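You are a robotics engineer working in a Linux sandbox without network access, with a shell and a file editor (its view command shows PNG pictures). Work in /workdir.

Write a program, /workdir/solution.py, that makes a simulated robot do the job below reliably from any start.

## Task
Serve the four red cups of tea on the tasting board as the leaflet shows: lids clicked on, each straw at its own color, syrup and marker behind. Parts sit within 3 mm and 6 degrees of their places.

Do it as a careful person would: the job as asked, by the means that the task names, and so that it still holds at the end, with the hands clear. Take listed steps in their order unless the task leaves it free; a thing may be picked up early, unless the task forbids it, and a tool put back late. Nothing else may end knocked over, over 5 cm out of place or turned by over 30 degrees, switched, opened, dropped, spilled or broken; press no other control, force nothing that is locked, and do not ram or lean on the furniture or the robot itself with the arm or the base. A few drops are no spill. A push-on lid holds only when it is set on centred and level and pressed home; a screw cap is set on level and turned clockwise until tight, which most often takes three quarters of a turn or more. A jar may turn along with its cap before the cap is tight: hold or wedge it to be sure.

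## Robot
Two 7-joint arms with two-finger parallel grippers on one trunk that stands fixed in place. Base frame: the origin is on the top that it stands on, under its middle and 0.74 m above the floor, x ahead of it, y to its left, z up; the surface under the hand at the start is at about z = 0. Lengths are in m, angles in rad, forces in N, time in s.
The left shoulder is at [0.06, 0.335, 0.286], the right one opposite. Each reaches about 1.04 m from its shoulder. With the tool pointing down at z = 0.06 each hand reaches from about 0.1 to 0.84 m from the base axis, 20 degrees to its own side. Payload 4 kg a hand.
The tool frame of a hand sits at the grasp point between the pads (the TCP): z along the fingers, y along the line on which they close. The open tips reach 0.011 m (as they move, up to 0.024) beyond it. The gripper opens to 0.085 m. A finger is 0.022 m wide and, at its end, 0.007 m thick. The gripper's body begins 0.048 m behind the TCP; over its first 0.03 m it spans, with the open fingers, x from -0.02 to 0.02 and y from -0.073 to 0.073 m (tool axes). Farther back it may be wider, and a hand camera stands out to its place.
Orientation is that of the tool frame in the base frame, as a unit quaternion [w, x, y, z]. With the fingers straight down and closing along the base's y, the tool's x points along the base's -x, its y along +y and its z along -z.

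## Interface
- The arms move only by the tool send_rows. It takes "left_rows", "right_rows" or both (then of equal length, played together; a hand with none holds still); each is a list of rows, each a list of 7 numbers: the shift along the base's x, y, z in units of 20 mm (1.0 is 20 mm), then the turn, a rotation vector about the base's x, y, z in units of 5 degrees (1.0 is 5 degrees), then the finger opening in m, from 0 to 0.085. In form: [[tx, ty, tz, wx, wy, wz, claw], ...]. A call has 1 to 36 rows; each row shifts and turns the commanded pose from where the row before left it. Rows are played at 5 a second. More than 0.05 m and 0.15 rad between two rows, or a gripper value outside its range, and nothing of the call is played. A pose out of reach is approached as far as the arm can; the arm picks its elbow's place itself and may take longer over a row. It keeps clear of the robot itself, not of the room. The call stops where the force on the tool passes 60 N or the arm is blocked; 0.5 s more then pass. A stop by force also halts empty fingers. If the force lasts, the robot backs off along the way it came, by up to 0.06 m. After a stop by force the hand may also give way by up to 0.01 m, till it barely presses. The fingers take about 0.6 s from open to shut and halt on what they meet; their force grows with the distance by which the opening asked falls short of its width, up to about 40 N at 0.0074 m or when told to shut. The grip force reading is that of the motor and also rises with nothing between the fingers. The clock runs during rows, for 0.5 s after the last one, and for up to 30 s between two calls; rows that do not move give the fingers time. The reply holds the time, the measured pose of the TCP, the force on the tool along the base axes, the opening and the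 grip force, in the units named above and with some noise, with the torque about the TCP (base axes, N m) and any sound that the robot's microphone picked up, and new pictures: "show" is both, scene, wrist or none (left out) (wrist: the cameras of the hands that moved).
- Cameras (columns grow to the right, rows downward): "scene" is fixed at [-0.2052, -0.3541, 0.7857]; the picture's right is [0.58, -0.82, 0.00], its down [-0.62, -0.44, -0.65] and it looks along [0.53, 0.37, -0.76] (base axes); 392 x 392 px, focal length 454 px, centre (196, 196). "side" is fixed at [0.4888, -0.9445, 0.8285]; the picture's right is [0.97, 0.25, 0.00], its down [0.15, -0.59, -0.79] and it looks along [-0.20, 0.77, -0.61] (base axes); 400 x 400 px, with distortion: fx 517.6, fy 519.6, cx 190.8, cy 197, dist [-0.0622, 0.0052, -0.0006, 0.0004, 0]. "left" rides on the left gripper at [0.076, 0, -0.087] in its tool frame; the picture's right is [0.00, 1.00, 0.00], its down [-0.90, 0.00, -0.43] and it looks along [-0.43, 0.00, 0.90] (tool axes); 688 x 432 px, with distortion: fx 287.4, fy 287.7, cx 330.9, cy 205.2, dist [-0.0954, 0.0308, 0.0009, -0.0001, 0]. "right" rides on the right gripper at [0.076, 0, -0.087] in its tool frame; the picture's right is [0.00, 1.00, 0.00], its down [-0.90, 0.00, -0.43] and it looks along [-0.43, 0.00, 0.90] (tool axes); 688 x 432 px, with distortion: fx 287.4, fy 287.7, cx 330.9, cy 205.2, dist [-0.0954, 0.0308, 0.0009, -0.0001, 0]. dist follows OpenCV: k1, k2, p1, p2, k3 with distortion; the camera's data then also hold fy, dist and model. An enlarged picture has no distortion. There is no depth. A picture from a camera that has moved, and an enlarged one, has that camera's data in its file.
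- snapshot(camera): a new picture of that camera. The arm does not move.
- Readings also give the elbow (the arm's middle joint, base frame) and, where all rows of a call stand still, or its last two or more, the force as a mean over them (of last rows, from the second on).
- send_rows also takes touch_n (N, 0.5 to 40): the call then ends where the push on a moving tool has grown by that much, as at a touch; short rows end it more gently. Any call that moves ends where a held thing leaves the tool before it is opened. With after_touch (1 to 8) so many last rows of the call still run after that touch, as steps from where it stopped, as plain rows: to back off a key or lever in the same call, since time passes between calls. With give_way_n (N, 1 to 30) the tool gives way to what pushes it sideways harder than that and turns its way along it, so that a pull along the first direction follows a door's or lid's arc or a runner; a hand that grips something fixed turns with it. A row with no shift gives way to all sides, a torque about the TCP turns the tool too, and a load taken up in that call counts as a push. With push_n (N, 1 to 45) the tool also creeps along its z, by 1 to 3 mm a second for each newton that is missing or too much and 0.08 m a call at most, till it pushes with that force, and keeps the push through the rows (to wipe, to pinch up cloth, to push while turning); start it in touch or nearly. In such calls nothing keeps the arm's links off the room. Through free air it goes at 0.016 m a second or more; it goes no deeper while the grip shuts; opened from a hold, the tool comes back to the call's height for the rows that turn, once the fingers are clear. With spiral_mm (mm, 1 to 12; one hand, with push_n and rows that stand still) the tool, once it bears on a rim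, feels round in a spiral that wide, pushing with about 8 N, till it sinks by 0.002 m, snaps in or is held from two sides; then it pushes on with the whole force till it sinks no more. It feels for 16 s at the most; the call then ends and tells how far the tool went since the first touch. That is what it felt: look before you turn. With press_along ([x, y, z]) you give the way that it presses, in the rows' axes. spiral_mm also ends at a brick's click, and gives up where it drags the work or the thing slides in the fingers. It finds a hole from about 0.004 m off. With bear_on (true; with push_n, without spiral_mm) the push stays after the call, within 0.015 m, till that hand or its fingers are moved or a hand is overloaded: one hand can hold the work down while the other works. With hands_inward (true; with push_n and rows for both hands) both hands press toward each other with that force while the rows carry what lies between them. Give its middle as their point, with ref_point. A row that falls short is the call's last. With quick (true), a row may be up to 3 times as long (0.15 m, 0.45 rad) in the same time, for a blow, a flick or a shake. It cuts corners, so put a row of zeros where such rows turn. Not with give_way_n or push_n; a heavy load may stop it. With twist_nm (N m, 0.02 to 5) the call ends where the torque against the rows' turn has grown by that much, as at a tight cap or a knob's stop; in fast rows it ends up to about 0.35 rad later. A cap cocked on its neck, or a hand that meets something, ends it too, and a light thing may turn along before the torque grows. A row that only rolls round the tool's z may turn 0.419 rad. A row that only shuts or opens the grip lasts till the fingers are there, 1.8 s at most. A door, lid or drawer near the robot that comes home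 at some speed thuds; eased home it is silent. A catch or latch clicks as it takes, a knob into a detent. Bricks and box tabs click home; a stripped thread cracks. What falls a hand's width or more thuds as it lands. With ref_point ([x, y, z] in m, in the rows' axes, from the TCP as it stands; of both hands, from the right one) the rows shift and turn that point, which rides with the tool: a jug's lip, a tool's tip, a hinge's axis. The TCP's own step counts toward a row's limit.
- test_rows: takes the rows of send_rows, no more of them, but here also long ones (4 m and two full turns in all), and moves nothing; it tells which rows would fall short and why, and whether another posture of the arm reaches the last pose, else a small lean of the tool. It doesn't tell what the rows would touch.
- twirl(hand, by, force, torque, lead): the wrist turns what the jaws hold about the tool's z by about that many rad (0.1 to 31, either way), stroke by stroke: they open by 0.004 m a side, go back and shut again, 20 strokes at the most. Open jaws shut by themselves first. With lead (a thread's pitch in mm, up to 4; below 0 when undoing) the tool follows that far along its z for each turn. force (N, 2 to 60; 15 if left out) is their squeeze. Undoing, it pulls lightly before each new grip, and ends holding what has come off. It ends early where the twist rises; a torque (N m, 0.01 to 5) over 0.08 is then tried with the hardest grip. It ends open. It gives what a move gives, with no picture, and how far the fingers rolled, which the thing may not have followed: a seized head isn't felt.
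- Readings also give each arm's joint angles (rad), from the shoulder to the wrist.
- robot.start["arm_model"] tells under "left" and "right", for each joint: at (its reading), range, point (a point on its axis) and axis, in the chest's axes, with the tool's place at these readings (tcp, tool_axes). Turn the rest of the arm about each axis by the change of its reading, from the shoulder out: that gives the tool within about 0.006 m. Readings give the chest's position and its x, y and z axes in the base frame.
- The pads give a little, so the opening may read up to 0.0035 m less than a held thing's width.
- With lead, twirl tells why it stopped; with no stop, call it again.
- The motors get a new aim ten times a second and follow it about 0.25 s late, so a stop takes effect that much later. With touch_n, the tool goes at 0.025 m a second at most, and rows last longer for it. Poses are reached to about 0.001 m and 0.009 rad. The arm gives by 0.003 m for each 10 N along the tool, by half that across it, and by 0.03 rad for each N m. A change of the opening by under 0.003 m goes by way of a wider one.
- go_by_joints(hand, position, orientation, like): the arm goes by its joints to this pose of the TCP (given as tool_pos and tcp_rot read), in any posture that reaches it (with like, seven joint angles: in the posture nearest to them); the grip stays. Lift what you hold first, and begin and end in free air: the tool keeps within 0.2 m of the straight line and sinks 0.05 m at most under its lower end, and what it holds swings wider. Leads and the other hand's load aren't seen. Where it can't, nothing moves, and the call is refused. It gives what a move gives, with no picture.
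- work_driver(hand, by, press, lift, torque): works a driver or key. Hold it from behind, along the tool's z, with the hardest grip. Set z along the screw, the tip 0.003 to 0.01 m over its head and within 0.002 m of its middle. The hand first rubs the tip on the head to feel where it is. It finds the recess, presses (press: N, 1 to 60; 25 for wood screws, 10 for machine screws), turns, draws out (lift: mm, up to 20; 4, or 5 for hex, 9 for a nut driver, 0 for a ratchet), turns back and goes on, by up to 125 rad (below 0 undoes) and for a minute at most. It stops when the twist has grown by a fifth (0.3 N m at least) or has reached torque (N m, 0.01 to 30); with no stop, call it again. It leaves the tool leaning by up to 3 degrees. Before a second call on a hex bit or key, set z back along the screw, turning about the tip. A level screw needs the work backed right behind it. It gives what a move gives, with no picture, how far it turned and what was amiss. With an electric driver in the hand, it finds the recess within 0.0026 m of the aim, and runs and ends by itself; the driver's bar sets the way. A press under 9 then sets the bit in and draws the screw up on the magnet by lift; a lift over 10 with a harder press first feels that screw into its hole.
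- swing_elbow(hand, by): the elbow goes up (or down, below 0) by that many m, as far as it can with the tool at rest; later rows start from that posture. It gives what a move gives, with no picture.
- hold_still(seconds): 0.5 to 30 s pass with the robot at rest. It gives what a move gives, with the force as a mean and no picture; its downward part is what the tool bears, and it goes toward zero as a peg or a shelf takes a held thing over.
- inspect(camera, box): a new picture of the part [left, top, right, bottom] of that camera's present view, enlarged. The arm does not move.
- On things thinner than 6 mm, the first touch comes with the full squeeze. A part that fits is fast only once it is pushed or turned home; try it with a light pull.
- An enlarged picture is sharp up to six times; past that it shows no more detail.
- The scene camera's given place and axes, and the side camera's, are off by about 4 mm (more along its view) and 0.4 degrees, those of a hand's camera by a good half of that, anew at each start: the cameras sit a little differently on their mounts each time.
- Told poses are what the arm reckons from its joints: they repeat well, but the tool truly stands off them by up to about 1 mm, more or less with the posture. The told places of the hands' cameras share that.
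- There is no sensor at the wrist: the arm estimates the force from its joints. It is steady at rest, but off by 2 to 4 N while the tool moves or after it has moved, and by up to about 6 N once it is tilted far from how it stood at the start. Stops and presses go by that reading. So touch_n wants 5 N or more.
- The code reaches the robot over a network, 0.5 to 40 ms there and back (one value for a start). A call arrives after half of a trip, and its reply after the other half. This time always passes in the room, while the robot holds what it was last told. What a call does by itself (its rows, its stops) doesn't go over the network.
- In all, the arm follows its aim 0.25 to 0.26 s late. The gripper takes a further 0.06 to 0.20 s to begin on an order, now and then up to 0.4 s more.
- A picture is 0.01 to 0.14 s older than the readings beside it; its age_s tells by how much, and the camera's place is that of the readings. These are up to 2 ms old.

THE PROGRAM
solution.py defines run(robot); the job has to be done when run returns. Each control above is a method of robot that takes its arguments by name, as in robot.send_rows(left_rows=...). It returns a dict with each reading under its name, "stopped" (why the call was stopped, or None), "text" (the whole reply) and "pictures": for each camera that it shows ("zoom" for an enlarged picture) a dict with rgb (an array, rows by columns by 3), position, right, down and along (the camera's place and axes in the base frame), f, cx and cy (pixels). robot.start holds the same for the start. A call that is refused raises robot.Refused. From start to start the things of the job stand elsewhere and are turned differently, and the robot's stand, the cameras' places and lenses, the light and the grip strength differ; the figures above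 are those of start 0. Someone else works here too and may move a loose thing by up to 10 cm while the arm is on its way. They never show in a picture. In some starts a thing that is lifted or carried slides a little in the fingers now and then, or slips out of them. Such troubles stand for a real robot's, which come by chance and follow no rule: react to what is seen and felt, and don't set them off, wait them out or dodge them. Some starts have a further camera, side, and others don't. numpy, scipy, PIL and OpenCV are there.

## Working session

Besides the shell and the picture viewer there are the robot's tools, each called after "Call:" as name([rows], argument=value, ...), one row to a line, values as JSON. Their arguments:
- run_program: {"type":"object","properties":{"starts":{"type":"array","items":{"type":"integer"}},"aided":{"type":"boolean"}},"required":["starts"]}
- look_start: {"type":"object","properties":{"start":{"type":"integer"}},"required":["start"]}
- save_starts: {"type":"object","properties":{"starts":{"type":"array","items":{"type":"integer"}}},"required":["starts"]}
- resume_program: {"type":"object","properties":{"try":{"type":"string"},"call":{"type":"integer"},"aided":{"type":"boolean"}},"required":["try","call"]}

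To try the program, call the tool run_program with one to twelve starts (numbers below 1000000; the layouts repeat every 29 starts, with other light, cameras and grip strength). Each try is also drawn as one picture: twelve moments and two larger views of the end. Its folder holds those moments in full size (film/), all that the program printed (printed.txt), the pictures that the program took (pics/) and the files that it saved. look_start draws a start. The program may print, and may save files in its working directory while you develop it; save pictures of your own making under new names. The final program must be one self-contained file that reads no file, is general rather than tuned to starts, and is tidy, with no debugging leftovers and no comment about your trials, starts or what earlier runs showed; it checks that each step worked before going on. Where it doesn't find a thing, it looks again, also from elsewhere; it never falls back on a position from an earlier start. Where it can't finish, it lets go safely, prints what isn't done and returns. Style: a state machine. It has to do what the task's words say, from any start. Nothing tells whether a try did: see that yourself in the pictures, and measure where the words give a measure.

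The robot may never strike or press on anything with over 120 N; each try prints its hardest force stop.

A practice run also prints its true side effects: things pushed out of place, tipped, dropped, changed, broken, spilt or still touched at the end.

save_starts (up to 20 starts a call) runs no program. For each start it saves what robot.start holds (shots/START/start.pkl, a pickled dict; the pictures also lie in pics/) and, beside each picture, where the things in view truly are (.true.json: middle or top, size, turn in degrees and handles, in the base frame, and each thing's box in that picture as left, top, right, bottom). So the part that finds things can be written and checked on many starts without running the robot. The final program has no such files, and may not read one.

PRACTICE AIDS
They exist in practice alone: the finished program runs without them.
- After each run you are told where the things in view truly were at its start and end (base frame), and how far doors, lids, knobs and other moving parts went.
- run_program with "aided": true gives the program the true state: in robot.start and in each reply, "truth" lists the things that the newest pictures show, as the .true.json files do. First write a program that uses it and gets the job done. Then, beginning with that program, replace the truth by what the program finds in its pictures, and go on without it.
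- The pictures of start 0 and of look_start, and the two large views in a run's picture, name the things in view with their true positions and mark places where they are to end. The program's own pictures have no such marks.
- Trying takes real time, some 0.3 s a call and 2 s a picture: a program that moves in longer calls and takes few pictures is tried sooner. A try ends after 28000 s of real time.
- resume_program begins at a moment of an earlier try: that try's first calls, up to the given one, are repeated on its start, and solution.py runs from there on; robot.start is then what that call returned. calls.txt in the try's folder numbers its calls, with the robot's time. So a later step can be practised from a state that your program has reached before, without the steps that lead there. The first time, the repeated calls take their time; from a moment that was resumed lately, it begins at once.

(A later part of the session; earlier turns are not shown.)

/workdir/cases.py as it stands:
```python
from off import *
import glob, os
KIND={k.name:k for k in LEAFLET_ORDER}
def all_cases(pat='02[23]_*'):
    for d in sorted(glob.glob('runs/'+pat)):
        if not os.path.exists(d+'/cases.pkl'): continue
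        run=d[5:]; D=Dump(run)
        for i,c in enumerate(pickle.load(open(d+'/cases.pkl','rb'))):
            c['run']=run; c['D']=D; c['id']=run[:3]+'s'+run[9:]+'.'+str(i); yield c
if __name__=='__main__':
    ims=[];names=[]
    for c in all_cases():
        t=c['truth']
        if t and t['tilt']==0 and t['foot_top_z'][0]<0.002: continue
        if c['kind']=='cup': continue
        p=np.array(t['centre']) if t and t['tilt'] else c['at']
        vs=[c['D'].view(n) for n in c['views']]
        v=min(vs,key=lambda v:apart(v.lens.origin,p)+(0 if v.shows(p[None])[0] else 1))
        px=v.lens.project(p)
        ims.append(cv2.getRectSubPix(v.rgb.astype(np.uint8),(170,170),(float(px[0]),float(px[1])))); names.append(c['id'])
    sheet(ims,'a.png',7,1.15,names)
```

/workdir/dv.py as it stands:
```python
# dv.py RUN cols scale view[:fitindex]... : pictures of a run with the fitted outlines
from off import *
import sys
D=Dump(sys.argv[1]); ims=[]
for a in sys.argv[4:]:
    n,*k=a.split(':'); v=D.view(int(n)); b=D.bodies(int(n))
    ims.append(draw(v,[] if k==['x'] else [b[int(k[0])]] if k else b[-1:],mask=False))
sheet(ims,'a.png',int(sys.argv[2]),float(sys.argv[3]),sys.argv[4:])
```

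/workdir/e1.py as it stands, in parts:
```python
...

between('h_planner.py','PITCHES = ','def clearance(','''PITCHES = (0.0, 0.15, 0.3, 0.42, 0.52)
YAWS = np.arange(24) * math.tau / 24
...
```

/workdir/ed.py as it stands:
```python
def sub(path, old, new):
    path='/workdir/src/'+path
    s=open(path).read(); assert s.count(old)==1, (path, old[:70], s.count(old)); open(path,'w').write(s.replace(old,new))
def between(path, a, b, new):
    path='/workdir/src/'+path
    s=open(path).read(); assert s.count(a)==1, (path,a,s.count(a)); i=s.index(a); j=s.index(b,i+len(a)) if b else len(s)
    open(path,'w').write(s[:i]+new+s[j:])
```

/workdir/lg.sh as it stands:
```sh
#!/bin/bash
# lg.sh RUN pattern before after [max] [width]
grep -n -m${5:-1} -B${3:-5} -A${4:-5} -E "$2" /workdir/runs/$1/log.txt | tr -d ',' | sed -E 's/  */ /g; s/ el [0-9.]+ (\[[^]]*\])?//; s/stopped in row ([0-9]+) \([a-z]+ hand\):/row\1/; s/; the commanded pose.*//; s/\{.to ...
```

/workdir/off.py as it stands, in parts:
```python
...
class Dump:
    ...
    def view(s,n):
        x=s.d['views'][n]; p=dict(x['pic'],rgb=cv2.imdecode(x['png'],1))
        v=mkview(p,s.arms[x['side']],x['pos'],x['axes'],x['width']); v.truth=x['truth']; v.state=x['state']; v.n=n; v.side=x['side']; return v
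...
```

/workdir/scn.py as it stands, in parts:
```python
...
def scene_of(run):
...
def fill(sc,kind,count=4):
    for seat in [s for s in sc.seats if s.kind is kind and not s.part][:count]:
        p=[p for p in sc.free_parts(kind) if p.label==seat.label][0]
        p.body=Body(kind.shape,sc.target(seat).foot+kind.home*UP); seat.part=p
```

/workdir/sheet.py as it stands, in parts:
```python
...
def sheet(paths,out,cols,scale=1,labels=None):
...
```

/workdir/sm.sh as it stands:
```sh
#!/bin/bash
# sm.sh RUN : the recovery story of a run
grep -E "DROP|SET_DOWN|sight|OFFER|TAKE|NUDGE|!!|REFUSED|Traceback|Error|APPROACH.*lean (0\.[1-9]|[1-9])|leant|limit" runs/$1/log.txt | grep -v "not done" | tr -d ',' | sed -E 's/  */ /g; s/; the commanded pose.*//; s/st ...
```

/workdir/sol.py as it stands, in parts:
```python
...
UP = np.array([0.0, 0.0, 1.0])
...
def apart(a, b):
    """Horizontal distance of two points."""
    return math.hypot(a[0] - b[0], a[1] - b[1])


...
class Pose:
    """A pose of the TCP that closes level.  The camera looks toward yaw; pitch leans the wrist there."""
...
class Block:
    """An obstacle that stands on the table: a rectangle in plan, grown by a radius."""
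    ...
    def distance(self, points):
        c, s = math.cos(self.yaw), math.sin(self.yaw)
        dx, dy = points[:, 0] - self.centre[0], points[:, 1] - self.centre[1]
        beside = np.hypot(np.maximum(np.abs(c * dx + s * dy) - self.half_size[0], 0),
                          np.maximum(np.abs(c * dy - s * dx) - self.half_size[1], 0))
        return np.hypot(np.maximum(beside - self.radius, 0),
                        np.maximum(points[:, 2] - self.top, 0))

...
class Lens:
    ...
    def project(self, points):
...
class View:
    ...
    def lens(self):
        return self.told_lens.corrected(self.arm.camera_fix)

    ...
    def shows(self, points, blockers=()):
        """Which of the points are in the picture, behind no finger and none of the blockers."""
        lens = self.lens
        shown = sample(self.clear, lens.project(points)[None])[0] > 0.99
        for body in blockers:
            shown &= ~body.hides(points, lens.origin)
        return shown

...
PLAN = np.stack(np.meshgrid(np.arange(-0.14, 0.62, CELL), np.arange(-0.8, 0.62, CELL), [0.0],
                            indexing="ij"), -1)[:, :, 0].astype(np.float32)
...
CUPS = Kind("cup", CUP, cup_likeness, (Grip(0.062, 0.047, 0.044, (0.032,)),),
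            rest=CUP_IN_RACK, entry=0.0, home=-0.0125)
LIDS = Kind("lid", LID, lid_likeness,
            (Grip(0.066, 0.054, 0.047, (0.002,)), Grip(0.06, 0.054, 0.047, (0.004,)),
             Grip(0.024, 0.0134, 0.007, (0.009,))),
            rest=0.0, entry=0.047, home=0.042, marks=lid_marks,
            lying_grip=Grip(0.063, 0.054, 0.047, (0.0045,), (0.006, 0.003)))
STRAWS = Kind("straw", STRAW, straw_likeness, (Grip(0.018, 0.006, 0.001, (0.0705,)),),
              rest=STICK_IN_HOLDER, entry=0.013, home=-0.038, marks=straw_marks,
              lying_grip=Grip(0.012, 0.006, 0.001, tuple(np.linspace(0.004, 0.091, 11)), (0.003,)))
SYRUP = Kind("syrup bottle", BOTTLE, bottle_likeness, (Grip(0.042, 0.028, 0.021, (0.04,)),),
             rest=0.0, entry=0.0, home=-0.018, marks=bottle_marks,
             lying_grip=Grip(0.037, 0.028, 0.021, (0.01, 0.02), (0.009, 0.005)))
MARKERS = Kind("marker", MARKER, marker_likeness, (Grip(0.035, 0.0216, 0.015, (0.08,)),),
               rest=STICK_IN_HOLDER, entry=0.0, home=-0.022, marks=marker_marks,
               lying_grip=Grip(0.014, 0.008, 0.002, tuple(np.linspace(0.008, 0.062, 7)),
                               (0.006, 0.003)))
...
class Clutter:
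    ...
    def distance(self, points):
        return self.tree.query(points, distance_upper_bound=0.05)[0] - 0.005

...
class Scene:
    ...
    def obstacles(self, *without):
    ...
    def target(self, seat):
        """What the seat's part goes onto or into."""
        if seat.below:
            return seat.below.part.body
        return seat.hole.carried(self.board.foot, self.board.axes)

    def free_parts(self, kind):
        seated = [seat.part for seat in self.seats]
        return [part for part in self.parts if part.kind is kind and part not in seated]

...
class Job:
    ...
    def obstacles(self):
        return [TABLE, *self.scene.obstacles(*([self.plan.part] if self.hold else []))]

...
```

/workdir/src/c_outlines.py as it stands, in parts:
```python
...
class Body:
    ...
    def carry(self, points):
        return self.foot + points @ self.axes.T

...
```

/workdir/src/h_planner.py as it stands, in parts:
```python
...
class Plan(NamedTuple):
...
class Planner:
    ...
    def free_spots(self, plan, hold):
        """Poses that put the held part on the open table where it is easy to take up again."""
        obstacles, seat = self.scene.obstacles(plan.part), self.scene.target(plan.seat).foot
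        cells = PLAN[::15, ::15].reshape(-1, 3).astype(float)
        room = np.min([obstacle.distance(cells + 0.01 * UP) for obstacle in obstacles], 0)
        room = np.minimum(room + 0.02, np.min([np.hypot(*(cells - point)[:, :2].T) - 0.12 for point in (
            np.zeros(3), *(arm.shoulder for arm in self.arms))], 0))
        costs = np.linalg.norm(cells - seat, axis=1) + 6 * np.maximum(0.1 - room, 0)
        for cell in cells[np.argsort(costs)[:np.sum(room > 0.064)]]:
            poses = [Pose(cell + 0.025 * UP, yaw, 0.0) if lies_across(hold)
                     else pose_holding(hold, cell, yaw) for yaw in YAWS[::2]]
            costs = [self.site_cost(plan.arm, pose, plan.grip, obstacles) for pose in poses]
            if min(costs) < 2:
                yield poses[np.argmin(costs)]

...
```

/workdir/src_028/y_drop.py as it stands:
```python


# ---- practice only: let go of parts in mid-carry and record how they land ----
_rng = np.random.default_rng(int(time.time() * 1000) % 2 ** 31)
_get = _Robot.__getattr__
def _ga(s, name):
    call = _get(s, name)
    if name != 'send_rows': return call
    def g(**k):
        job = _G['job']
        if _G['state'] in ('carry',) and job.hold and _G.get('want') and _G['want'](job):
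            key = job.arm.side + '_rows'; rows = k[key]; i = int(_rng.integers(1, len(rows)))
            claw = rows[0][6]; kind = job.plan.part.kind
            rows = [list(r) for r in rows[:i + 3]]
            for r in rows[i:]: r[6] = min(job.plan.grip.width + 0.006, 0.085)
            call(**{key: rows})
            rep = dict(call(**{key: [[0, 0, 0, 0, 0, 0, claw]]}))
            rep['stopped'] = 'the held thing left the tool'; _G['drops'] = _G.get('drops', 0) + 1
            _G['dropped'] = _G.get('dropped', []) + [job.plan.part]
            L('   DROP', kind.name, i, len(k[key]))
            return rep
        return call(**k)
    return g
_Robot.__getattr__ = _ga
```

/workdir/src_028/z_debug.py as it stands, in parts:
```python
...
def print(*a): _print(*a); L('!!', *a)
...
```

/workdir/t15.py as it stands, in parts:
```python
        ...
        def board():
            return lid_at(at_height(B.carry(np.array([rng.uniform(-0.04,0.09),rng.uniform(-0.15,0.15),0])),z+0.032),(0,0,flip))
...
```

```bash
cd /workdir && cat > e2.py <<'EOF'
from ed import *
between('h_planner.py','''        room = np.min([obstacle.distance(cells + 0.01''','''            poses = [Pose(cell + 0.025''','''        bases = [Block(point, 0.3, 0.14) for point in (np.zeros(3), *(a.shoulder for a in self.arms))]
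        room = np.min([obstacle.distance(cells + 0.01 * UP) for obstacle in obstacles + bases], 0)
        off = np.linalg.norm(cells - self.scene.board.foot, axis=1)
        usable = (room > 0.044) & (cells[:, 0] > 0.1) & (off < 0.33)
        for cell in cells[usable][np.argsort((off - 5 * np.minimum(room, 0.08))[usable])]:
''')
sub('h_planner.py','''        obstacles, seat = self.scene.obstacles(plan.part), self.scene.target(plan.seat).foot
        cells = PLAN[::15''','''        obstacles = self.scene.obstacles(plan.part)
        cells = PLAN[::15''')
EOF
python3 e2.py
cat > src/w_sticks.py <<'EOF'
_G['want'] = lambda job: job.plan.part.kind in (SYRUP, MARKERS) and _G.get('dropped', []).count(job.plan.part) < 1 or job.plan.part.kind is STRAWS and _G.get('drops', 0) < 2 and job.plan.part not in _G.get('dropped', [])
MOST_SETBACKS = 20
EOF
./build.sh src/z_debug.py src/y_drop.py src/w_sticks.py; cat > t17.py <<'EOF'
from scn import *
for run in ['029_start49','029_start52','029_start57','027_start5','027_start22']:
    sc,pl=scene_of(run); fill(sc,CUPS); part=sc.free_parts(LIDS)[0]; seat=[s for s in sc.seats if s.kind is LIDS][0]
    for arm in pl.arms:
        hold=LIDS.hold(LIDS.grip,-0.42); plan=Plan(0,arm,part,seat,hold,LIDS.grip,0)
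        print(run,arm.side,np.round(sc.board.foot[:2],2),[np.round(p.carry(hold.foot)[:2],2).tolist() for p in itertools.islice(pl.free_spots(plan,hold),3)])
EOF
python3 t17.py
```

```text
029_start49 right [0.21 0.  ] [[0.22, -0.23], [0.28, -0.23], [0.25, -0.23]]
029_start49 left [0.21 0.  ] [[0.31, -0.23], [0.22, -0.23], [0.28, -0.23]]
029_start52 right [ 0.29 -0.04] [[0.25, 0.19], [0.28, 0.19], [0.16, -0.11]]
029_start52 left [ 0.29 -0.04] [[0.19, -0.05], [0.25, 0.19], [0.28, 0.19]]
029_start57 right [0.22 0.01] [[0.22, -0.2], [0.22, -0.23]]
029_start57 left [0.22 0.01] [[0.22, -0.2], [0.19, -0.2], [0.16, -0.17]]
027_start5 right [ 0.22 -0.3 ] [[0.22, -0.05], [0.25, -0.05], [0.19, -0.08]]
027_start5 left [ 0.22 -0.3 ] [[0.22, -0.05], [0.25, -0.05], [0.19, -0.08]]
027_start22 right [ 0.21 -0.33] [[0.22, -0.08], [0.25, -0.08], [0.19, -0.11]]
027_start22 left [ 0.21 -0.33] [[0.22, -0.08], [0.25, -0.08], [0.22, -0.11]]
```

Call:
run_program(starts=[1,2,3], aided=true)

```text
start 1: the program ran to its end; ended at 3337 s after 1600 calls; force stops 0; side effects: none; picture: runs/032_start1/film.png
truly, at the start (base frame, m): tasting board middle [0.193, -0.001, 0.016], turned -83.0 degrees; sample cup middle [0.385, 0.218, 0.049], turned -90.0 degrees; reusable straw middle [0.395, -0.18, 0.055], turned -90.0 degrees; sample cup middle [0.385, 0.143, 0.049], turned -90.0 degrees; reusable straw middle [0.395, -0.108, 0.055], turned -90.0 degrees; sample cup middle [0.385, 0.068, 0.049], turned -90.0 degrees; reusable straw middle [0.395, -0.216, 0.055], turned -90.0 degrees; sample cup middle [0.385, -0.007, 0.049], turned -89.0 degrees; reusable straw middle [0.395, -0.144, 0.055], turned -90.0 degrees; syrup bottle middle [0.194, -0.302, 0.038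], turned -90.0 degrees; order marker middle [0.395, -0.252, 0.057], turned -90.0 degrees; cup lid middle [0.185, -0.214, 0.007], turned -99.0 degrees; cup lid middle [0.117, 0.232, 0.007], turned -122.0 degrees; cup lid middle [0.267, -0.245, 0.007], turned 102.0 degrees; cup lid middle [0.261, 0.225, 0.007], turned -73.0 degrees; leaflet middle [0.55, 0.036, 0.133], turned -97.0 degrees
truly, at the end (base frame, m): tasting board middle [0.193, -0.001, 0.016], turned -83.0 degrees; sample cup middle [0.154, 0.108, 0.043], turned 150.0 degrees; reusable straw middle [0.395, -0.18, 0.055], turned -90.0 degrees; sample cup middle [0.164, 0.034, 0.043], turned -94.0 degrees; reusable straw middle [0.164, 0.034, 0.071], turned -129.0 degrees; sample cup middle [0.173, -0.04, 0.043], turned -47.0 degrees; reusable straw middle [0.395, -0.216, 0.055], turned -90.0 degrees; sample cup middle [0.182, -0.116, 0.043], turned -151.0 degrees; reusable straw middle [0.393, -0.146, 0.055], turned -92.0 degrees; syrup bottle middle [0.194, -0.302, 0.038], turned -90.0 degrees; cup lid middle [0.182, -0.116, 0.068], turned -145.0 degrees; cup lid middle [0.154, 0.108, 0.068], turned -122.0 degrees; cup lid middle [0.173, -0.04, 0.068], turned -153.0 degrees; cup lid middle [0.164, 0.034, 0.068], turned -58.0 degrees; thumb knob middle [0.235, 0.581, 0.123], turned -90.0 degrees; bearing bridge middle [0.235, 0.525, 0.112], turned -90.0 degrees
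carry: the right arm stopped: the held thing left the tool
carry: the right arm stopped: the held thing left the tool
, like):
       ~~~~~~~~~~~~~~~~~^^^^^^^^^^^^^^^^^^^^^^^^^^^^^^
  File "solution.py", line 1004, in go_by_joints
    self.read(self.robot.go_by_joints(hand=self.side, position=goal.pos.tolist(),
              ~~~~~~~~~~~~~~~~~~~~~~~^^^^^^^^^^^^^^^^^^^^^^^^^^^^^^^^^^^^^^^^^^^^
                                      orientation=[w, x, y, z], like=like))
                                      ^^^^^^^^^^^^^^^^^^^^^^^^^^^^^^^^^^^^
  File "solution.py", line 2237, in call
    if _G['n'] > 1600: raise RuntimeError('call cap')
                       ^^^^^^^^^^^^^^^^^^^^^^^^^^^^^^
RuntimeError: call cap

searches 35
calls 1601 views 366 clock 3337.4 cpu 582 setbacks 2

start 2: the program ran to its end; ended at 1559 s after 952 calls; force stops 0; side effects: none; picture: runs/032_start2/film.png
truly, at the start (base frame, m): tasting board middle [0.29, -0.049, 0.016], turned -93.0 degrees; sample cup middle [0.435, 0.168, 0.049], turned -90.0 degrees; reusable straw middle [0.445, -0.23, 0.055], turned -90.0 degrees; sample cup middle [0.435, 0.093, 0.049], turned -90.0 degrees; reusable straw middle [0.445, -0.158, 0.055], turned -90.0 degrees; sample cup middle [0.435, 0.018, 0.049], turned -90.0 degrees; reusable straw middle [0.445, -0.266, 0.055], turned -90.0 degrees; sample cup middle [0.435, -0.057, 0.049], turned -90.0 degrees; reusable straw middle [0.445, -0.194, 0.055], turned -90.0 degrees; syrup bottle middle [0.203, -0.334, 0.038], turned -135.0 degrees; order marker middle [0.445, -0.302, 0.057], turned -90.0 degrees; cup lid middle [0.245, -0.264, 0.007], turned -94.0 degrees; cup lid middle [0.102, 0.076, 0.007], turned 121.0 degrees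; cup lid middle [0.346, -0.306, 0.007], turned -94.0 degrees; cup lid middle [0.274, 0.197, 0.007], turned -126.0 degrees; leaflet middle [0.618, -0.017, 0.133], turned -89.0 degrees
truly, at the end (base frame, m): tasting board middle [0.29, -0.049, 0.016], turned -93.0 degrees; sample cup middle [0.271, 0.065, 0.043], turned -26.0 degrees; reusable straw middle [0.271, 0.065, 0.071], turned 0.0 degrees; sample cup middle [0.267, -0.012, 0.043], turned -152.0 degrees; reusable straw middle [0.505, -0.146, 0.003], turned 171.0 degrees; sample cup middle [0.263, -0.086, 0.043], turned -92.0 degrees; reusable straw middle [0.263, -0.086, 0.071], turned 0.0 degrees; sample cup middle [0.259, -0.16, 0.043], turned -45.0 degrees; reusable straw middle [0.259, -0.161, 0.071], turned 164.0 degrees; syrup bottle middle [0.336, 0.023, 0.052], turned 3.0 degrees; order marker middle [0.33, -0.125, 0.06], turned 142.0 degrees; cup lid middle [0.259, -0.16, 0.068], turned -109.0 degrees; cup lid middle [0.267, -0.012, 0.068], turned 18.0 degrees; cup lid middle [0.263, -0.086, 0.068], turned -154.0 degrees; cup lid middle [0.271, 0.065, 0.068], turned -138.0 degrees; thumb knob middle [0.285, 0.531, 0.123], turned -90.0 degrees
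carry: the right arm stopped: the held thing left the tool
grasp: the fingers closed to 0.0 m on the straw
grasp: the fingers met something on their way round the straw
grasp: the fingers met something on their way round the straw
grasp: the fingers met something on their way round the straw
grasp: the fingers met something on their way round the straw
grasp: the fingers met something on their way round the straw
grasp: the fingers met something on their way round the straw
grasp: the fingers met something on their way round the straw
grasp: the fingers met something on their way round the straw
carry: the right arm stopped: the held thing left the tool
carry: the left arm stopped: the held thing left the tool
carry: the right arm stopped: the held thing left the tool
not done: the yellow straw
searches 14
calls 952 views 231 clock 1558.7 cpu 266 setbacks 13

start 3: the program ran to its end; ended at 957 s after 627 calls; force stops 0; side effects: none; picture: runs/032_start3/film.png
truly, at the start (base frame, m): tasting board middle [0.302, -0.027, 0.016], turned -88.0 degrees; sample cup middle [0.435, 0.168, 0.049], turned -90.0 degrees; reusable straw middle [0.445, -0.23, 0.055], turned -90.0 degrees; sample cup middle [0.435, 0.093, 0.049], turned -90.0 degrees; reusable straw middle [0.445, -0.158, 0.055], turned -90.0 degrees; sample cup middle [0.435, 0.018, 0.049], turned -90.0 degrees; reusable straw middle [0.445, -0.266, 0.055], turned -90.0 degrees; sample cup middle [0.435, -0.057, 0.049], turned -90.0 degrees; reusable straw middle [0.445, -0.194, 0.055], turned -90.0 degrees; syrup bottle middle [0.308, -0.354, 0.038], turned -84.0 degrees; order marker middle [0.445, -0.302, 0.057], turned -90.0 degrees; cup lid middle [0.159, -0.177,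 0.007], turned -108.0 degrees; cup lid middle [0.177, 0.09, 0.007], turned -111.0 degrees; cup lid middle [0.317, -0.283, 0.007], turned -124.0 degrees; cup lid middle [0.321, 0.196, 0.007], turned -94.0 degrees; leaflet middle [0.615, -0.006, 0.133], turned -92.0 degrees
truly, at the end (base frame, m): tasting board middle [0.302, -0.027, 0.016], turned -88.0 degrees; sample cup middle [0.274, 0.086, 0.043], turned -29.0 degrees; reusable straw middle [0.274, 0.085, 0.071], turned 15.0 degrees; sample cup middle [0.276, 0.01, 0.043], turned -92.0 degrees; reusable straw middle [0.42, -0.12, 0.003], turned -111.0 degrees; sample cup middle [0.278, -0.066, 0.043], turned -90.0 degrees; reusable straw middle [0.278, -0.066, 0.071], turned 23.0 degrees; sample cup middle [0.281, -0.141, 0.043], turned -151.0 degrees; reusable straw middle [0.281, -0.142, 0.071], turned -175.0 degrees; syrup bottle middle [0.342, 0.048, 0.052], turned -114.0 degrees; order marker middle [0.345, -0.101, 0.06], turned 80.0 degrees; cup lid middle [0.278, -0.066, 0.068], turned -38.0 degrees; cup lid middle [0.276, 0.01, 0.068], turned 130.0 degrees; cup lid middle [0.281, -0.141, 0.068], turned -124.0 degrees; cup lid middle [0.274, 0.086, 0.068], turned -170.0 degrees; bearing bridge middle [0.285, 0.475, 0.112], turned -90.0 degrees
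carry: the right arm stopped: the held thing left the tool
carry: the left arm stopped: the held thing left the tool
carry: the right arm stopped: the held thing left the tool
carry: the right arm stopped: the held thing left the tool
take: the left arm can't unwind
not done: the yellow straw
searches 4
calls 627 views 126 clock 956.5 cpu 96 setbacks 5
```

```bash
cd /workdir && ./sm.sh 032_start1 150 | head -24; echo ---; ./sm.sh 032_start2 150 | grep -v "sight 0.2" | cut -c1-140 | (head -12; echo ...; tail -18); echo ---; ./sm.sh 032_start3 150
```

```text
 367.6 DROP straw 16 30
 367.6 !! carry: the right arm stopped: the held thing left the tool
 380.6 sight 0.2 straw [51 52 53 54] 0.82 [303.6 3.3 3.4] lean 90 true [304.0 3.0 3.0] tilt 90 err [-0.4 0.3 0.4]
 410.9 sight 0.05 straw [55 56 57 58] 0.76 [303.6 4.0 2.8] lean 90 true [304.0 3.0 3.0] tilt 90 err [-0.4 1.0 -0.2]
 427.3 APPROACH the yellow straw left cost 9.2 yaw 2.42 slant 1.57 h 0.03 [268.0 35.5 2.8] lean 1.57
 442.9 OFFER
 450.4 TAKE
 471.7 #323 REFUSED go_by_joints it found no way there; nothing moved
 471.7 #324 REFUSED go_by_joints it found no way there; nothing moved
 508.4 DROP straw 3 30
 508.4 !! carry: the right arm stopped: the held thing left the tool
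 524.0 sight 0.2 straw [69 70 71 72] 0.75 [393.1 -144.8 52.7] lean 175 true [393.0 -146.0 55.0] tilt 4 err [0.1 1.2 -2.3]
 524.0 sight 0.2 straw [69 70 71 72] 0.57 [391.7 -145.6 72.3] lean 175 true [393.0 -146.0 55.0] tilt 4 err [-1.3 0.4 17.3]
 546.2 sight 0.05 straw [73 74 75 76] 0.86 [392.7 -144.8 53.8] lean 176 true [393.0 -146.0 55.0] tilt 4 err [-0.3 1.2 -1.2]
 602.8 sight 0.2 straw [78 79 80 81] 0.72 [393.2 -144.6 52.7] lean 175 true [393.0 -146.0 55.0] tilt 4 err [0.2 1.4 -2.3]
 602.8 sight 0.2 straw [78 79 80 81] 0.56 [392.2 -145.3 67.7] lean 5 true [393.0 -146.0 55.0] tilt 4 err [-0.8 0.7 12.7]
 630.5 sight 0.05 straw [82 83 84 85] 0.83 [392.8 -144.9 53.4] lean 5 true [393.0 -146.0 55.0] tilt 4 err [-0.2 1.1 -1.6]
 687.5 sight 0.2 straw [87 88 89 90] 0.72 [393.0 -144.9 53.0] lean 175 true [393.0 -146.0 55.0] tilt 4 err [0.0 1.1 -2.0]
 687.5 sight 0.2 straw [87 88 89 90] 0.55 [391.8 -145.7 71.6] lean 176 true [393.0 -146.0 55.0] tilt 4 err [-1.2 0.3 16.6]
 715.6 sight 0.05 straw [91 92 93 94] 0.86 [392.7 -144.8 53.6] lean 176 true [393.0 -146.0 55.0] tilt 4 err [-0.3 1.2 -1.4]
 772.7 sight 0.2 straw [96 97 98 99] 0.71 [392.9 -144.8 52.1] lean 5 true [393.0 -146.0 55.0] tilt 4 err [-0.1 1.2 -2.9]
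 772.7 sight 0.2 straw [96 97 98 99] 0.56 [391.8 -145.6 69.4] lean 176 true [393.0 -146.0 55.0] tilt 4 err [-1.2 0.4 14.4]
 800.2 sight 0.05 straw [100 101 102 103] 0.86 [392.9 -144.7 52.9] lean 4 true [393.0 -146.0 55.0] tilt 4 err [-0.1 1.3 -2.1]
 857.4 sight 0.2 straw [105 106 107 108] 0.71 [392.9 -144.8 52.8] lean 175 true [393.0 -146.0 55.0] tilt 4 err [-0.1 1.2 -2.2]
---
 391.2 DROP straw 3 27
 391.2 !! carry: the right arm stopped: the held thing left the tool
 426.7 sight 0.05 straw [55 56 57 58] 0.82 [513.6 -147.6 3.4] lean 90 true [514.0 -148.0 3.0] tilt 90 err [-0.4 0.4 0.4]
 426.7 APPROACH the yellow straw right cost 13.3 yaw 4.55 slant 1.82 h 0.006 [506.0 -194.4 3.4] lean 1.57
 443.0 !! grasp: the fingers closed to 0.0 m on the straw
 480.6 sight 0.05 straw [65 66 67 68] 0.81 [505.1 -145.4 2.9] lean 90 true [505.0 -146.0 3.0] tilt 90 err [0.1 0.6 -0.1]
 480.6 APPROACH the yellow straw right cost 15.9 yaw -1.73 slant -1.32 h 0.089 [512.7 -98.5 2.9] lean 1.57
 496.1 !! grasp: the fingers met something on their way round the straw
 533.0 sight 0.05 straw [74 75 76 77] 0.83 [505.1 -145.0 2.9] lean 90 true [505.0 -146.0 3.0] tilt 90 err [0.1 1.0 -0.1]
 533.0 APPROACH the yellow straw right cost 17.7 yaw -1.73 slant -1.32 h 0.089 [512.7 -98.1 2.8] lean 1.57
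 548.4 !! grasp: the fingers met something on their way round the straw
 584.7 sight 0.05 straw [83 84 85 86] 0.83 [505.1 -145.4 2.8] lean 90 true [505.0 -146.0 3.0] tilt 90 err [0.1 0.6 -0.2]
...
---
 345.0 DROP straw 2 27
 345.0 !! carry: the right arm stopped: the held thing left the tool
 360.3 sight 0.2 straw [51 52 53 54] 0.71 [445.0 -191.8 53.4] lean 179 true [445.0 -194.0 55.0] tilt 0 err [-0.0 2.2 -1.6]
 360.3 sight 0.2 straw [51 52 53 54] 0.59 [444.9 -191.9 72.6] lean 180 true [445.0 -194.0 55.0] tilt 0 err [-0.1 2.1 17.6]
 382.1 sight 0.05 straw [55 56 57 58] 0.81 [445.1 -191.8 53.2] lean 0 true [445.0 -194.0 55.0] tilt 0 err [0.1 2.2 -1.8]
 458.2 DROP straw 5 14
 458.2 !! carry: the left arm stopped: the held thing left the tool
 474.9 sight 0.2 straw [66 67 68 69] 0.7 [421.0 -120.8 3.4] lean 88 true [420.0 -120.0 3.0] tilt 90 err [1.0 -0.8 0.4]
 501.3 sight 0.05 straw [70 71 72 73] 0.75 [420.5 -117.8 1.9] lean 90 true [420.0 -120.0 3.0] tilt 90 err [0.5 2.2 -1.1]
 604.9 DROP syrup bottle 23 31
 604.9 !! carry: the right arm stopped: the held thing left the tool
 619.2 sight 0.2 syrup bottle [86 87 88 89] 0.68 [399.1 -51.0 51.5] lean 91 true [399.0 -53.0 52.0] tilt 90 err [0.1 2.0 -0.5]
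 642.6 sight 0.05 syrup bottle [90 91 92 93] 0.69 [399.2 -51.0 51.2] lean 90 true [399.0 -53.0 52.0] tilt 90 err [0.2 2.0 -0.8]
 658.2 APPROACH the syrup bottle left cost 4.2 yaw 1.46 slant -1.57 h 0.02 [395.2 -88.8 51.1] lean 1.57
 676.7 OFFER
 690.5 TAKE
 764.2 DROP marker 6 24
 764.2 !! carry: the right arm stopped: the held thing left the tool
 781.3 sight 0.2 marker [104 105 106 107] 0.65 [393.4 -267.5 8.3] lean 86 true [393.0 -269.0 8.0] tilt 85 err [0.4 1.5 0.3]
 803.0 sight 0.05 marker [108 109 110 111] 0.65 [393.4 -267.7 7.5] lean 85 true [393.0 -269.0 8.0] tilt 85 err [0.4 1.3 -0.5]
 817.5 APPROACH the marker left cost 8.4 yaw 1.35 slant -1.23 h 0.034 [382.6 -316.3 3.1] lean 1.48
 839.5 OFFER
 853.1 TAKE
 870.9 #570 REFUSED go_by_joints it found no way there; nothing moved
 871.9 #572 REFUSED go_by_joints it found no way there; nothing moved
 873.0 #574 REFUSED go_by_joints it found no way there; nothing moved
 874.1 #576 REFUSED go_by_joints it found no way there; nothing moved
 875.2 #578 REFUSED go_by_joints it found no way there; nothing moved
 875.2 !! take: the left arm can't unwind
 876.4 OFFER
 881.5 TAKE
```

```bash
cd /workdir && ./lg.sh 032_start2 "closed to 0.0 m" 12 0 1 170; ./lg.sh 032_start2 "fingers met" 6 0 1 200; grep -n -A26 "853.1 TAKE" runs/032_start3/log.txt | grep -v " fit " | tr -d ',' | sed -E 's/  */ /g' | cut -c1-170 | tail -18; grep -B12 -A3 "#323 REFUSED" runs/032_start1/log.txt | grep "go_by" | tr -d ',' | sed -E 's/  */ /g' | cut -c1-170; python3 dv.py 032_start2 3 0.7 65:x 66:x 69:x
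```

```text
345- 426.7 #301 r 13r [519.4 -207.3 152.9] F [1.6 -0.6 0.0] w 0.0848 0.1 
346- 426.7 sight 0.05 straw [55 56 57 58] 0.82 [513.6 -147.6 3.4] lean 90 true [514.0 -148.0 3.0] tilt 90 err [-0.4 0.4 0.4]
347- 426.7 CHOOSE
348- 426.7 APPROACH the yellow straw right cost 13.3 yaw 4.55 slant 1.82 h 0.006 [506.0 -194.4 3.4] lean 1.57
349- 437.3 #304 r 15r [506.0 -194.5 122.5] F [-0.1 0.7 -0.9] w 0.0124 0.1 
350- 437.3 fit straw [59] 0.86 [505.9 -194.5 3.7] d [-0.1 -0.0 0.3] lean [9.3 56.5] true [514.0 -148.0 3.0] tilt 90 err [-0.4 0.4 0.7]
351- 437.3 colour yellow {'blue': 0.0 'pink': 0.0 'green': 0.0 'yellow': 1.0}
352- 437.3 GRASP
353- 441.9 #306 r 20r [505.9 -194.3 27.5] F [0.3 0.5 -0.2] w 0.0124 0.1 T 
354- 441.9 fit straw [60] 0.83 [506.3 -194.6 3.1] d [0.5 -0.1 -0.6] lean [9.3 56.5] true [514.0 -148.0 3.0] tilt 90 err [0.0 0.3 0.3]
355- 441.9 fit straw [60 59] 0.8 [506.0 -194.5 3.2] d [-0.3 0.1 0.2] lean [9.3 56.5] true [514.0 -148.0 3.0] tilt 90 err [-0.2 0.4 0.3]
356- 443.0 #308 r 1r [507.0 -194.9 29.9] F [0.0 -1.4 3.9] w 0.0 31.4
357: 443.0 !! grasp: the fingers closed to 0.0 m on the straw
375- 491.3 #336 r 15r [498.6 -192.0 112.4] F [0.9 -0.4 -0.3] w 0.0124 0.0 
376- 491.3 fit straw [69] 0.88 [512.9 -98.3 3.3] d [0.2 0.3 0.4] lean [-9.2 -56.6] true [505.0 -146.0 3.0] tilt 90 err [0.3 0.8 0.2]
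377- 491.3 colour yellow {'blue': 0.0 'pink': 0.0 'green': 0.0 'yellow': 1.0}
378- 491.3 GRASP
379- 492.3 #338 r 2r [497.5 -191.3 112.1] F [1.8 -0.8 -0.5] w 0.0124 0.1
380- 496.1 #339 r 18r [499.0 -191.6 42.7] F [3.2 -1.2 0.3] w 0.0124 0.1 T row17 TOUCH
381: 496.1 !! grasp: the fingers met something on their way round the straw
632- 870.9 #569 go_by_joints [229.1 -603.2 360.0] el [0.0601 -0.341 0.706] [-1.04 0.02 -0.02 1.67 0.0 1.45 2.37] 
633- 870.9 #570 REFUSED go_by_joints it found no way there; nothing moved
634- 871.9 #571 l 2r [360.0 0.3 399.7] F [0.5 -0.4 0.5] w 0.008 21.9 el 0.71 
635- 871.9 #572 REFUSED go_by_joints it found no way there; nothing moved
636- 873.0 #573 l 3r [359.9 0.5 440.8] F [0.3 -1.4 -1.2] w 0.008 21.5 el 0.71 
637- 873.0 #574 REFUSED go_by_joints it found no way there; nothing moved
638- 874.1 #575 l 3r [359.7 -0.6 479.9] F [-0.7 -0.5 -0.2] w 0.008 21.9 el 0.71 
639- 874.1 #576 REFUSED go_by_joints it found no way there; nothing moved
640- 875.2 #577 l 3r [359.9 0.3 520.4] F [-0.3 -1.3 -0.7] w 0.008 21.7 el 0.71 
641- 875.2 #578 REFUSED go_by_joints it found no way there; nothing moved
642- 875.2 !! take: the left arm can't unwind
643- 875.2 RECOVER
644- 876.4 #579 l 3r [359.9 0.7 539.6] F [-0.6 -1.2 -0.3] w 0.008 21.7 el 0.7 
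645- 876.4 OFFER
646- 878.9 #581 l 10r [360.2 -0.8 390.3] F [-1.0 0.6 1.3] w 0.008 22.1 el 0.69 [0.99 0.32 0.24 1.21 -0.07 1.62 -2.34] 
647- 881.5 #582 go_by_joints [359.9 0.5 389.8] el [0.085 0.3209 0.7059] [0.53 0.06 0.08 1.72 -0.62 1.14 -1.83] 
650- 881.5 TAKE
651- 882.4 #584 r 1r [229.0 -603.2 360.1] F [2.7 0.6 1.4] w 0.0352 0.1 el 0.71 
 455.6 #311 go_by_joints [360.2 -143.1 481.3] el [0.0632 -0.4779 0.6799] [1.52 -0.37 1.24 1.69 -0.48 1.34 1.36] 
 471.7 #322 go_by_joints [231.6 604.3 360.3] el [0.0609 0.3418 0.7059] [-1.06 0.03 -0.04 1.66 0.0 1.45 2.36] 
 471.7 #323 REFUSED go_by_joints it found no way there; nothing moved
 471.7 #324 REFUSED go_by_joints it found no way there; nothing moved
 479.0 #326 go_by_joints [359.9 0.1 389.7] el [0.1569 -0.2399 0.6851] [0.78 0.32 -0.07 1.21 0.03 1.61 2.32] 
```

View /workdir/a.png

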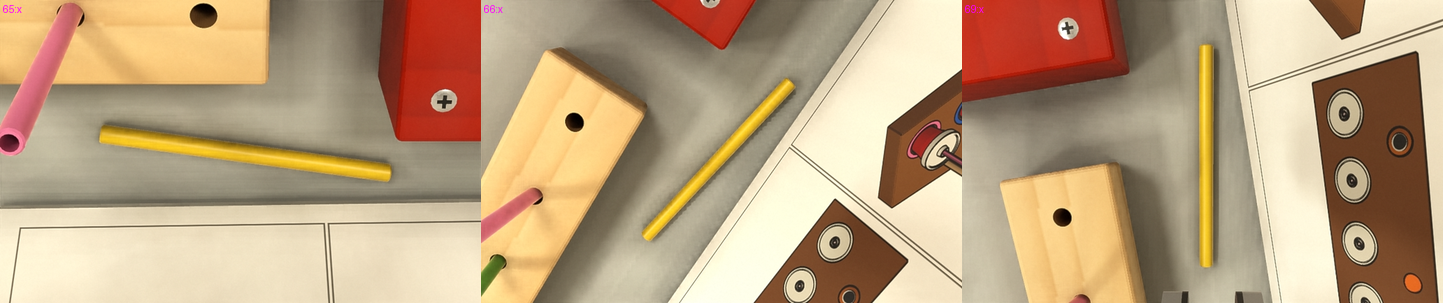

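```bash
cd /workdir && grep -n -A15 "853.1 TAKE" runs/032_start3/log.txt | tr -d ',' | sed -E 's/  */ /g; s/; the commanded.*//' | cut -c1-190; ./sm.sh 032_start2 150 | tail -16 | grep -v "sight 0.2"; python3 dv.py 032_start3 3 0.7 70:x 71:x 73:x
```

```text
625: 853.1 TAKE
626- 854.8 #563 r 1r [228.4 -603.0 360.1] F [0.4 1.2 2.7] w 0.0352 0.0 el 0.71 
627- 858.6 #564 go_by_joints [360.7 -114.0 507.4] el [0.061 -0.3721 0.705] [1.38 -0.11 1.14 1.45 -0.51 1.58 1.29] 
628- 861.3 #565 r 11r [361.0 -85.3 467.1] F [0.7 0.8 1.1] w 0.0352 0.2 el 0.7 [1.38 -0.09 1.09 1.58 -0.53 1.44 1.31] {'touch_n': 6} 
629- 861.3 fit marker [115] 0.26 [360.5 5.7 342.6] d [0.6 -0.4 0.2] lean [0.2 -33.8] true [360.0 -22.0 387.0] tilt 35 err [0.7 -1.9 -4.0]
630- 862.1 #567 r 1r [361.1 -85.4 467.2] F [0.9 1.1 0.8] w 0.0352 0.0 el 0.7 
631- 864.0 #568 r 7r [361.4 -138.3 540.0] F [1.0 0.7 2.1] w 0.0352 0.2 el 0.71 
632- 870.9 #569 go_by_joints [229.1 -603.2 360.0] el [0.0601 -0.341 0.706] [-1.04 0.02 -0.02 1.67 0.0 1.45 2.37] 
633- 870.9 #570 REFUSED go_by_joints it found no way there; nothing moved
634- 871.9 #571 l 2r [360.0 0.3 399.7] F [0.5 -0.4 0.5] w 0.008 21.9 el 0.71 
635- 871.9 #572 REFUSED go_by_joints it found no way there; nothing moved
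636- 873.0 #573 l 3r [359.9 0.5 440.8] F [0.3 -1.4 -1.2] w 0.008 21.5 el 0.71 
637- 873.0 #574 REFUSED go_by_joints it found no way there; nothing moved
638- 874.1 #575 l 3r [359.7 -0.6 479.9] F [-0.7 -0.5 -0.2] w 0.008 21.9 el 0.71 
639- 874.1 #576 REFUSED go_by_joints it found no way there; nothing moved
640- 875.2 #577 l 3r [359.9 0.3 520.4] F [-0.3 -1.3 -0.7] w 0.008 21.7 el 0.71 
1197.2 DROP syrup bottle 26 30
1197.2 !! carry: the left arm stopped: the held thing left the tool
1237.4 sight 0.05 syrup bottle [184 185 186 187] 0.15 [357.0 71.8 50.6] lean 92 true [350.0 66.0 46.0] tilt 90 err [7.0 5.8 4.6]
1333.4 sight 0.05 syrup bottle [200 201 202 203] 0.71 [349.8 64.9 45.5] lean 90 true [350.0 66.0 46.0] tilt 90 err [-0.2 -1.1 -0.5]
1348.8 APPROACH the syrup bottle right cost 4.1 yaw 5.48 slant 1.57 h 0.02 [376.1 37.5 45.6] lean 1.57
1366.5 OFFER
1374.0 TAKE
1440.3 DROP marker 1 24
1440.3 !! carry: the right arm stopped: the held thing left the tool
1483.4 sight 0.05 marker [218 219 220 221] 0.8 [445.2 -301.9 57.1] lean 0 true [445.0 -302.0 57.0] tilt 0 err [0.2 0.1 0.1]
```

View /workdir/a.png

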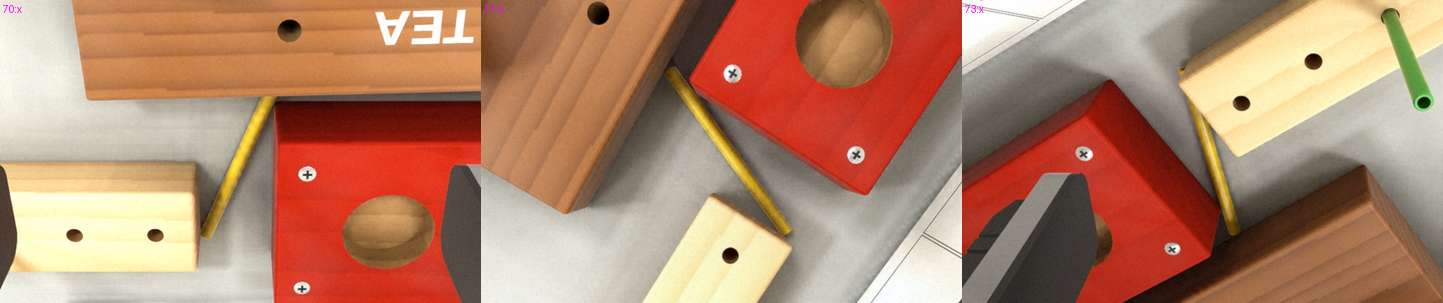

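```bash
cd /workdir && grep -E " fit marker" runs/032_start3/log.txt | tr -d ',' | sed -E 's/  */ /g' | cut -c1-170 | tail -16; python3 dv.py 032_start3 2 1.0 114 115 116 117
```

```text
 756.9 fit marker [103] 0.83 [445.8 -300.1 6.5] d [0.2 -0.0 0.2] lean [0.0 0.0] true [445.0 -302.0 57.0] tilt 0 err [0.8 1.9 -0.5]
 756.9 fit marker [103 102] 0.81 [445.7 -300.1 6.4] d [-0.1 0.0 -0.1] lean [0.0 0.0] true [445.0 -302.0 57.0] tilt 0 err [0.7 1.9 -0.6]
 831.1 fit marker [112] 0.7 [382.4 -318.1 3.6] d [-0.2 -1.8 0.5] lean [12.3 55.8] true [393.0 -269.0 8.0] tilt 85 err [0.1 -0.4 -0.3]
 834.9 fit marker [113] 0.46 [382.3 -318.4 3.7] d [-0.1 -0.3 0.1] lean [12.2 55.8] true [393.0 -269.0 8.0] tilt 85 err [-0.1 -0.7 -0.5]
 834.9 fit marker [113 112] 0.59 [382.4 -318.0 4.2] d [0.1 0.3 0.5] lean [12.3 55.8] true [393.0 -269.0 8.0] tilt 85 err [0.1 -0.3 -0.3]
 853.1 fit marker [114] 0.51 [359.9 7.4 344.8] d [-0.1 0.2 -0.6] lean [0.3 -33.2] true [360.0 -22.0 387.0] tilt 35 err [0.1 0.5 -1.4]
 853.1 fit marker [114] 0.59 [359.9 6.1 342.4] d [-0.1 -1.1 -3.0] lean [0.3 -33.8] true [360.0 -22.0 387.0] tilt 35 err [0.1 -1.4 -4.2]
 861.3 fit marker [115] 0.26 [360.5 5.7 342.6] d [0.6 -0.4 0.2] lean [0.2 -33.8] true [360.0 -22.0 387.0] tilt 35 err [0.7 -1.9 -4.0]
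 881.5 fit marker [116] 0.66 [359.5 6.0 342.0] d [-0.3 0.3 -0.4] lean [0.3 -33.5] true [360.0 -21.0 387.0] tilt 34 err [-0.3 -2.2 -4.5]
 881.5 fit marker [116] 0.57 [359.5 5.1 343.1] d [-0.3 -0.7 0.7] lean [0.3 -32.8] true [360.0 -21.0 387.0] tilt 34 err [-0.3 -2.5 -2.9]
 892.2 fit marker [117] 0.73 [358.7 8.8 346.9] d [-0.7 2.8 4.9] lean [0.0 -32.5] true [359.0 -22.0 387.0] tilt 34 err [-0.3 2.5 1.1]
 896.1 fit marker [118] 0.69 [358.4 8.6 347.4] d [-0.3 -0.2 0.6] lean [-0.0 -32.4] true [359.0 -22.0 387.0] tilt 34 err [-0.6 2.3 1.6]
 921.7 fit marker [119] 0.93 [400.7 -98.9 61.9] d [0.3 0.9 -0.1] lean [0.2 -0.1] true [402.0 -101.0 112.0] tilt 0 err [-1.1 2.0 -0.1]
 921.7 fit marker [119] 0.93 [400.8 -98.9 61.4] d [0.5 0.9 -0.5] lean [0.4 -0.1] true [402.0 -101.0 112.0] tilt 0 err [-0.9 2.0 -0.6]
 935.0 fit marker [121] 0.88 [345.3 -99.5 10.8] d [-0.2 -0.0 0.8] lean [-0.7 -0.1] true [345.0 -101.0 60.0] tilt 0 err [-0.3 1.4 0.8]
 948.7 fit marker [122 123 124 125] 0.59 [345.8 -100.2 9.5] d [0.5 -0.7 -1.4] lean [-0.6 0.5] true [345.0 -101.0 60.0] tilt 0 err [0.4 1.3 -0.5]
```

View /workdir/a.png

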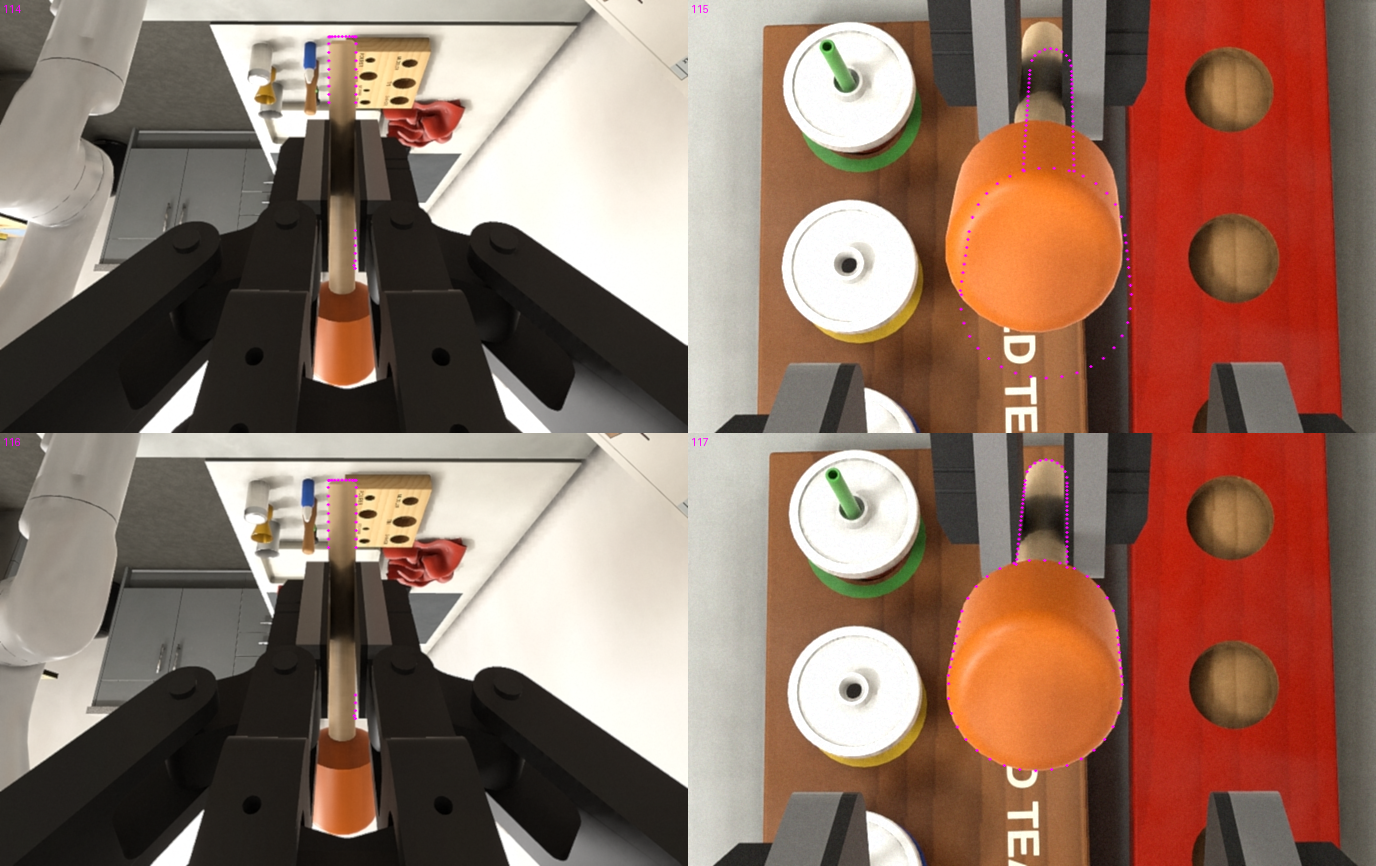

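```bash
cd /workdir && cat > t18.py <<'EOF'
from cases import *
ims=[];names=[]
for c in all_cases():
    t=c['truth']
    if c['kind'] not in ('straw','marker'): continue
    if t and t['tilt']<10: print(c['id'],c['kind'],'upright'); continue
    p=np.array(t['centre']) if t else c['at']
    vs=[c['D'].view(n) for n in c['views']]
    v=min(vs,key=lambda v:apart(v.lens.origin,p)+(0 if v.shows(p[None])[0] else 1))
    px=v.lens.project(p)
    ims.append(cv2.getRectSubPix(v.rgb.astype(np.uint8),(190,190),(float(px[0]),float(px[1])))); names.append(c['id'])
sheet(ims,'a.png',7,1.2,names)
EOF
python3 t18.py
```

```text
023s25.1 straw upright
023s26.3 straw upright
```

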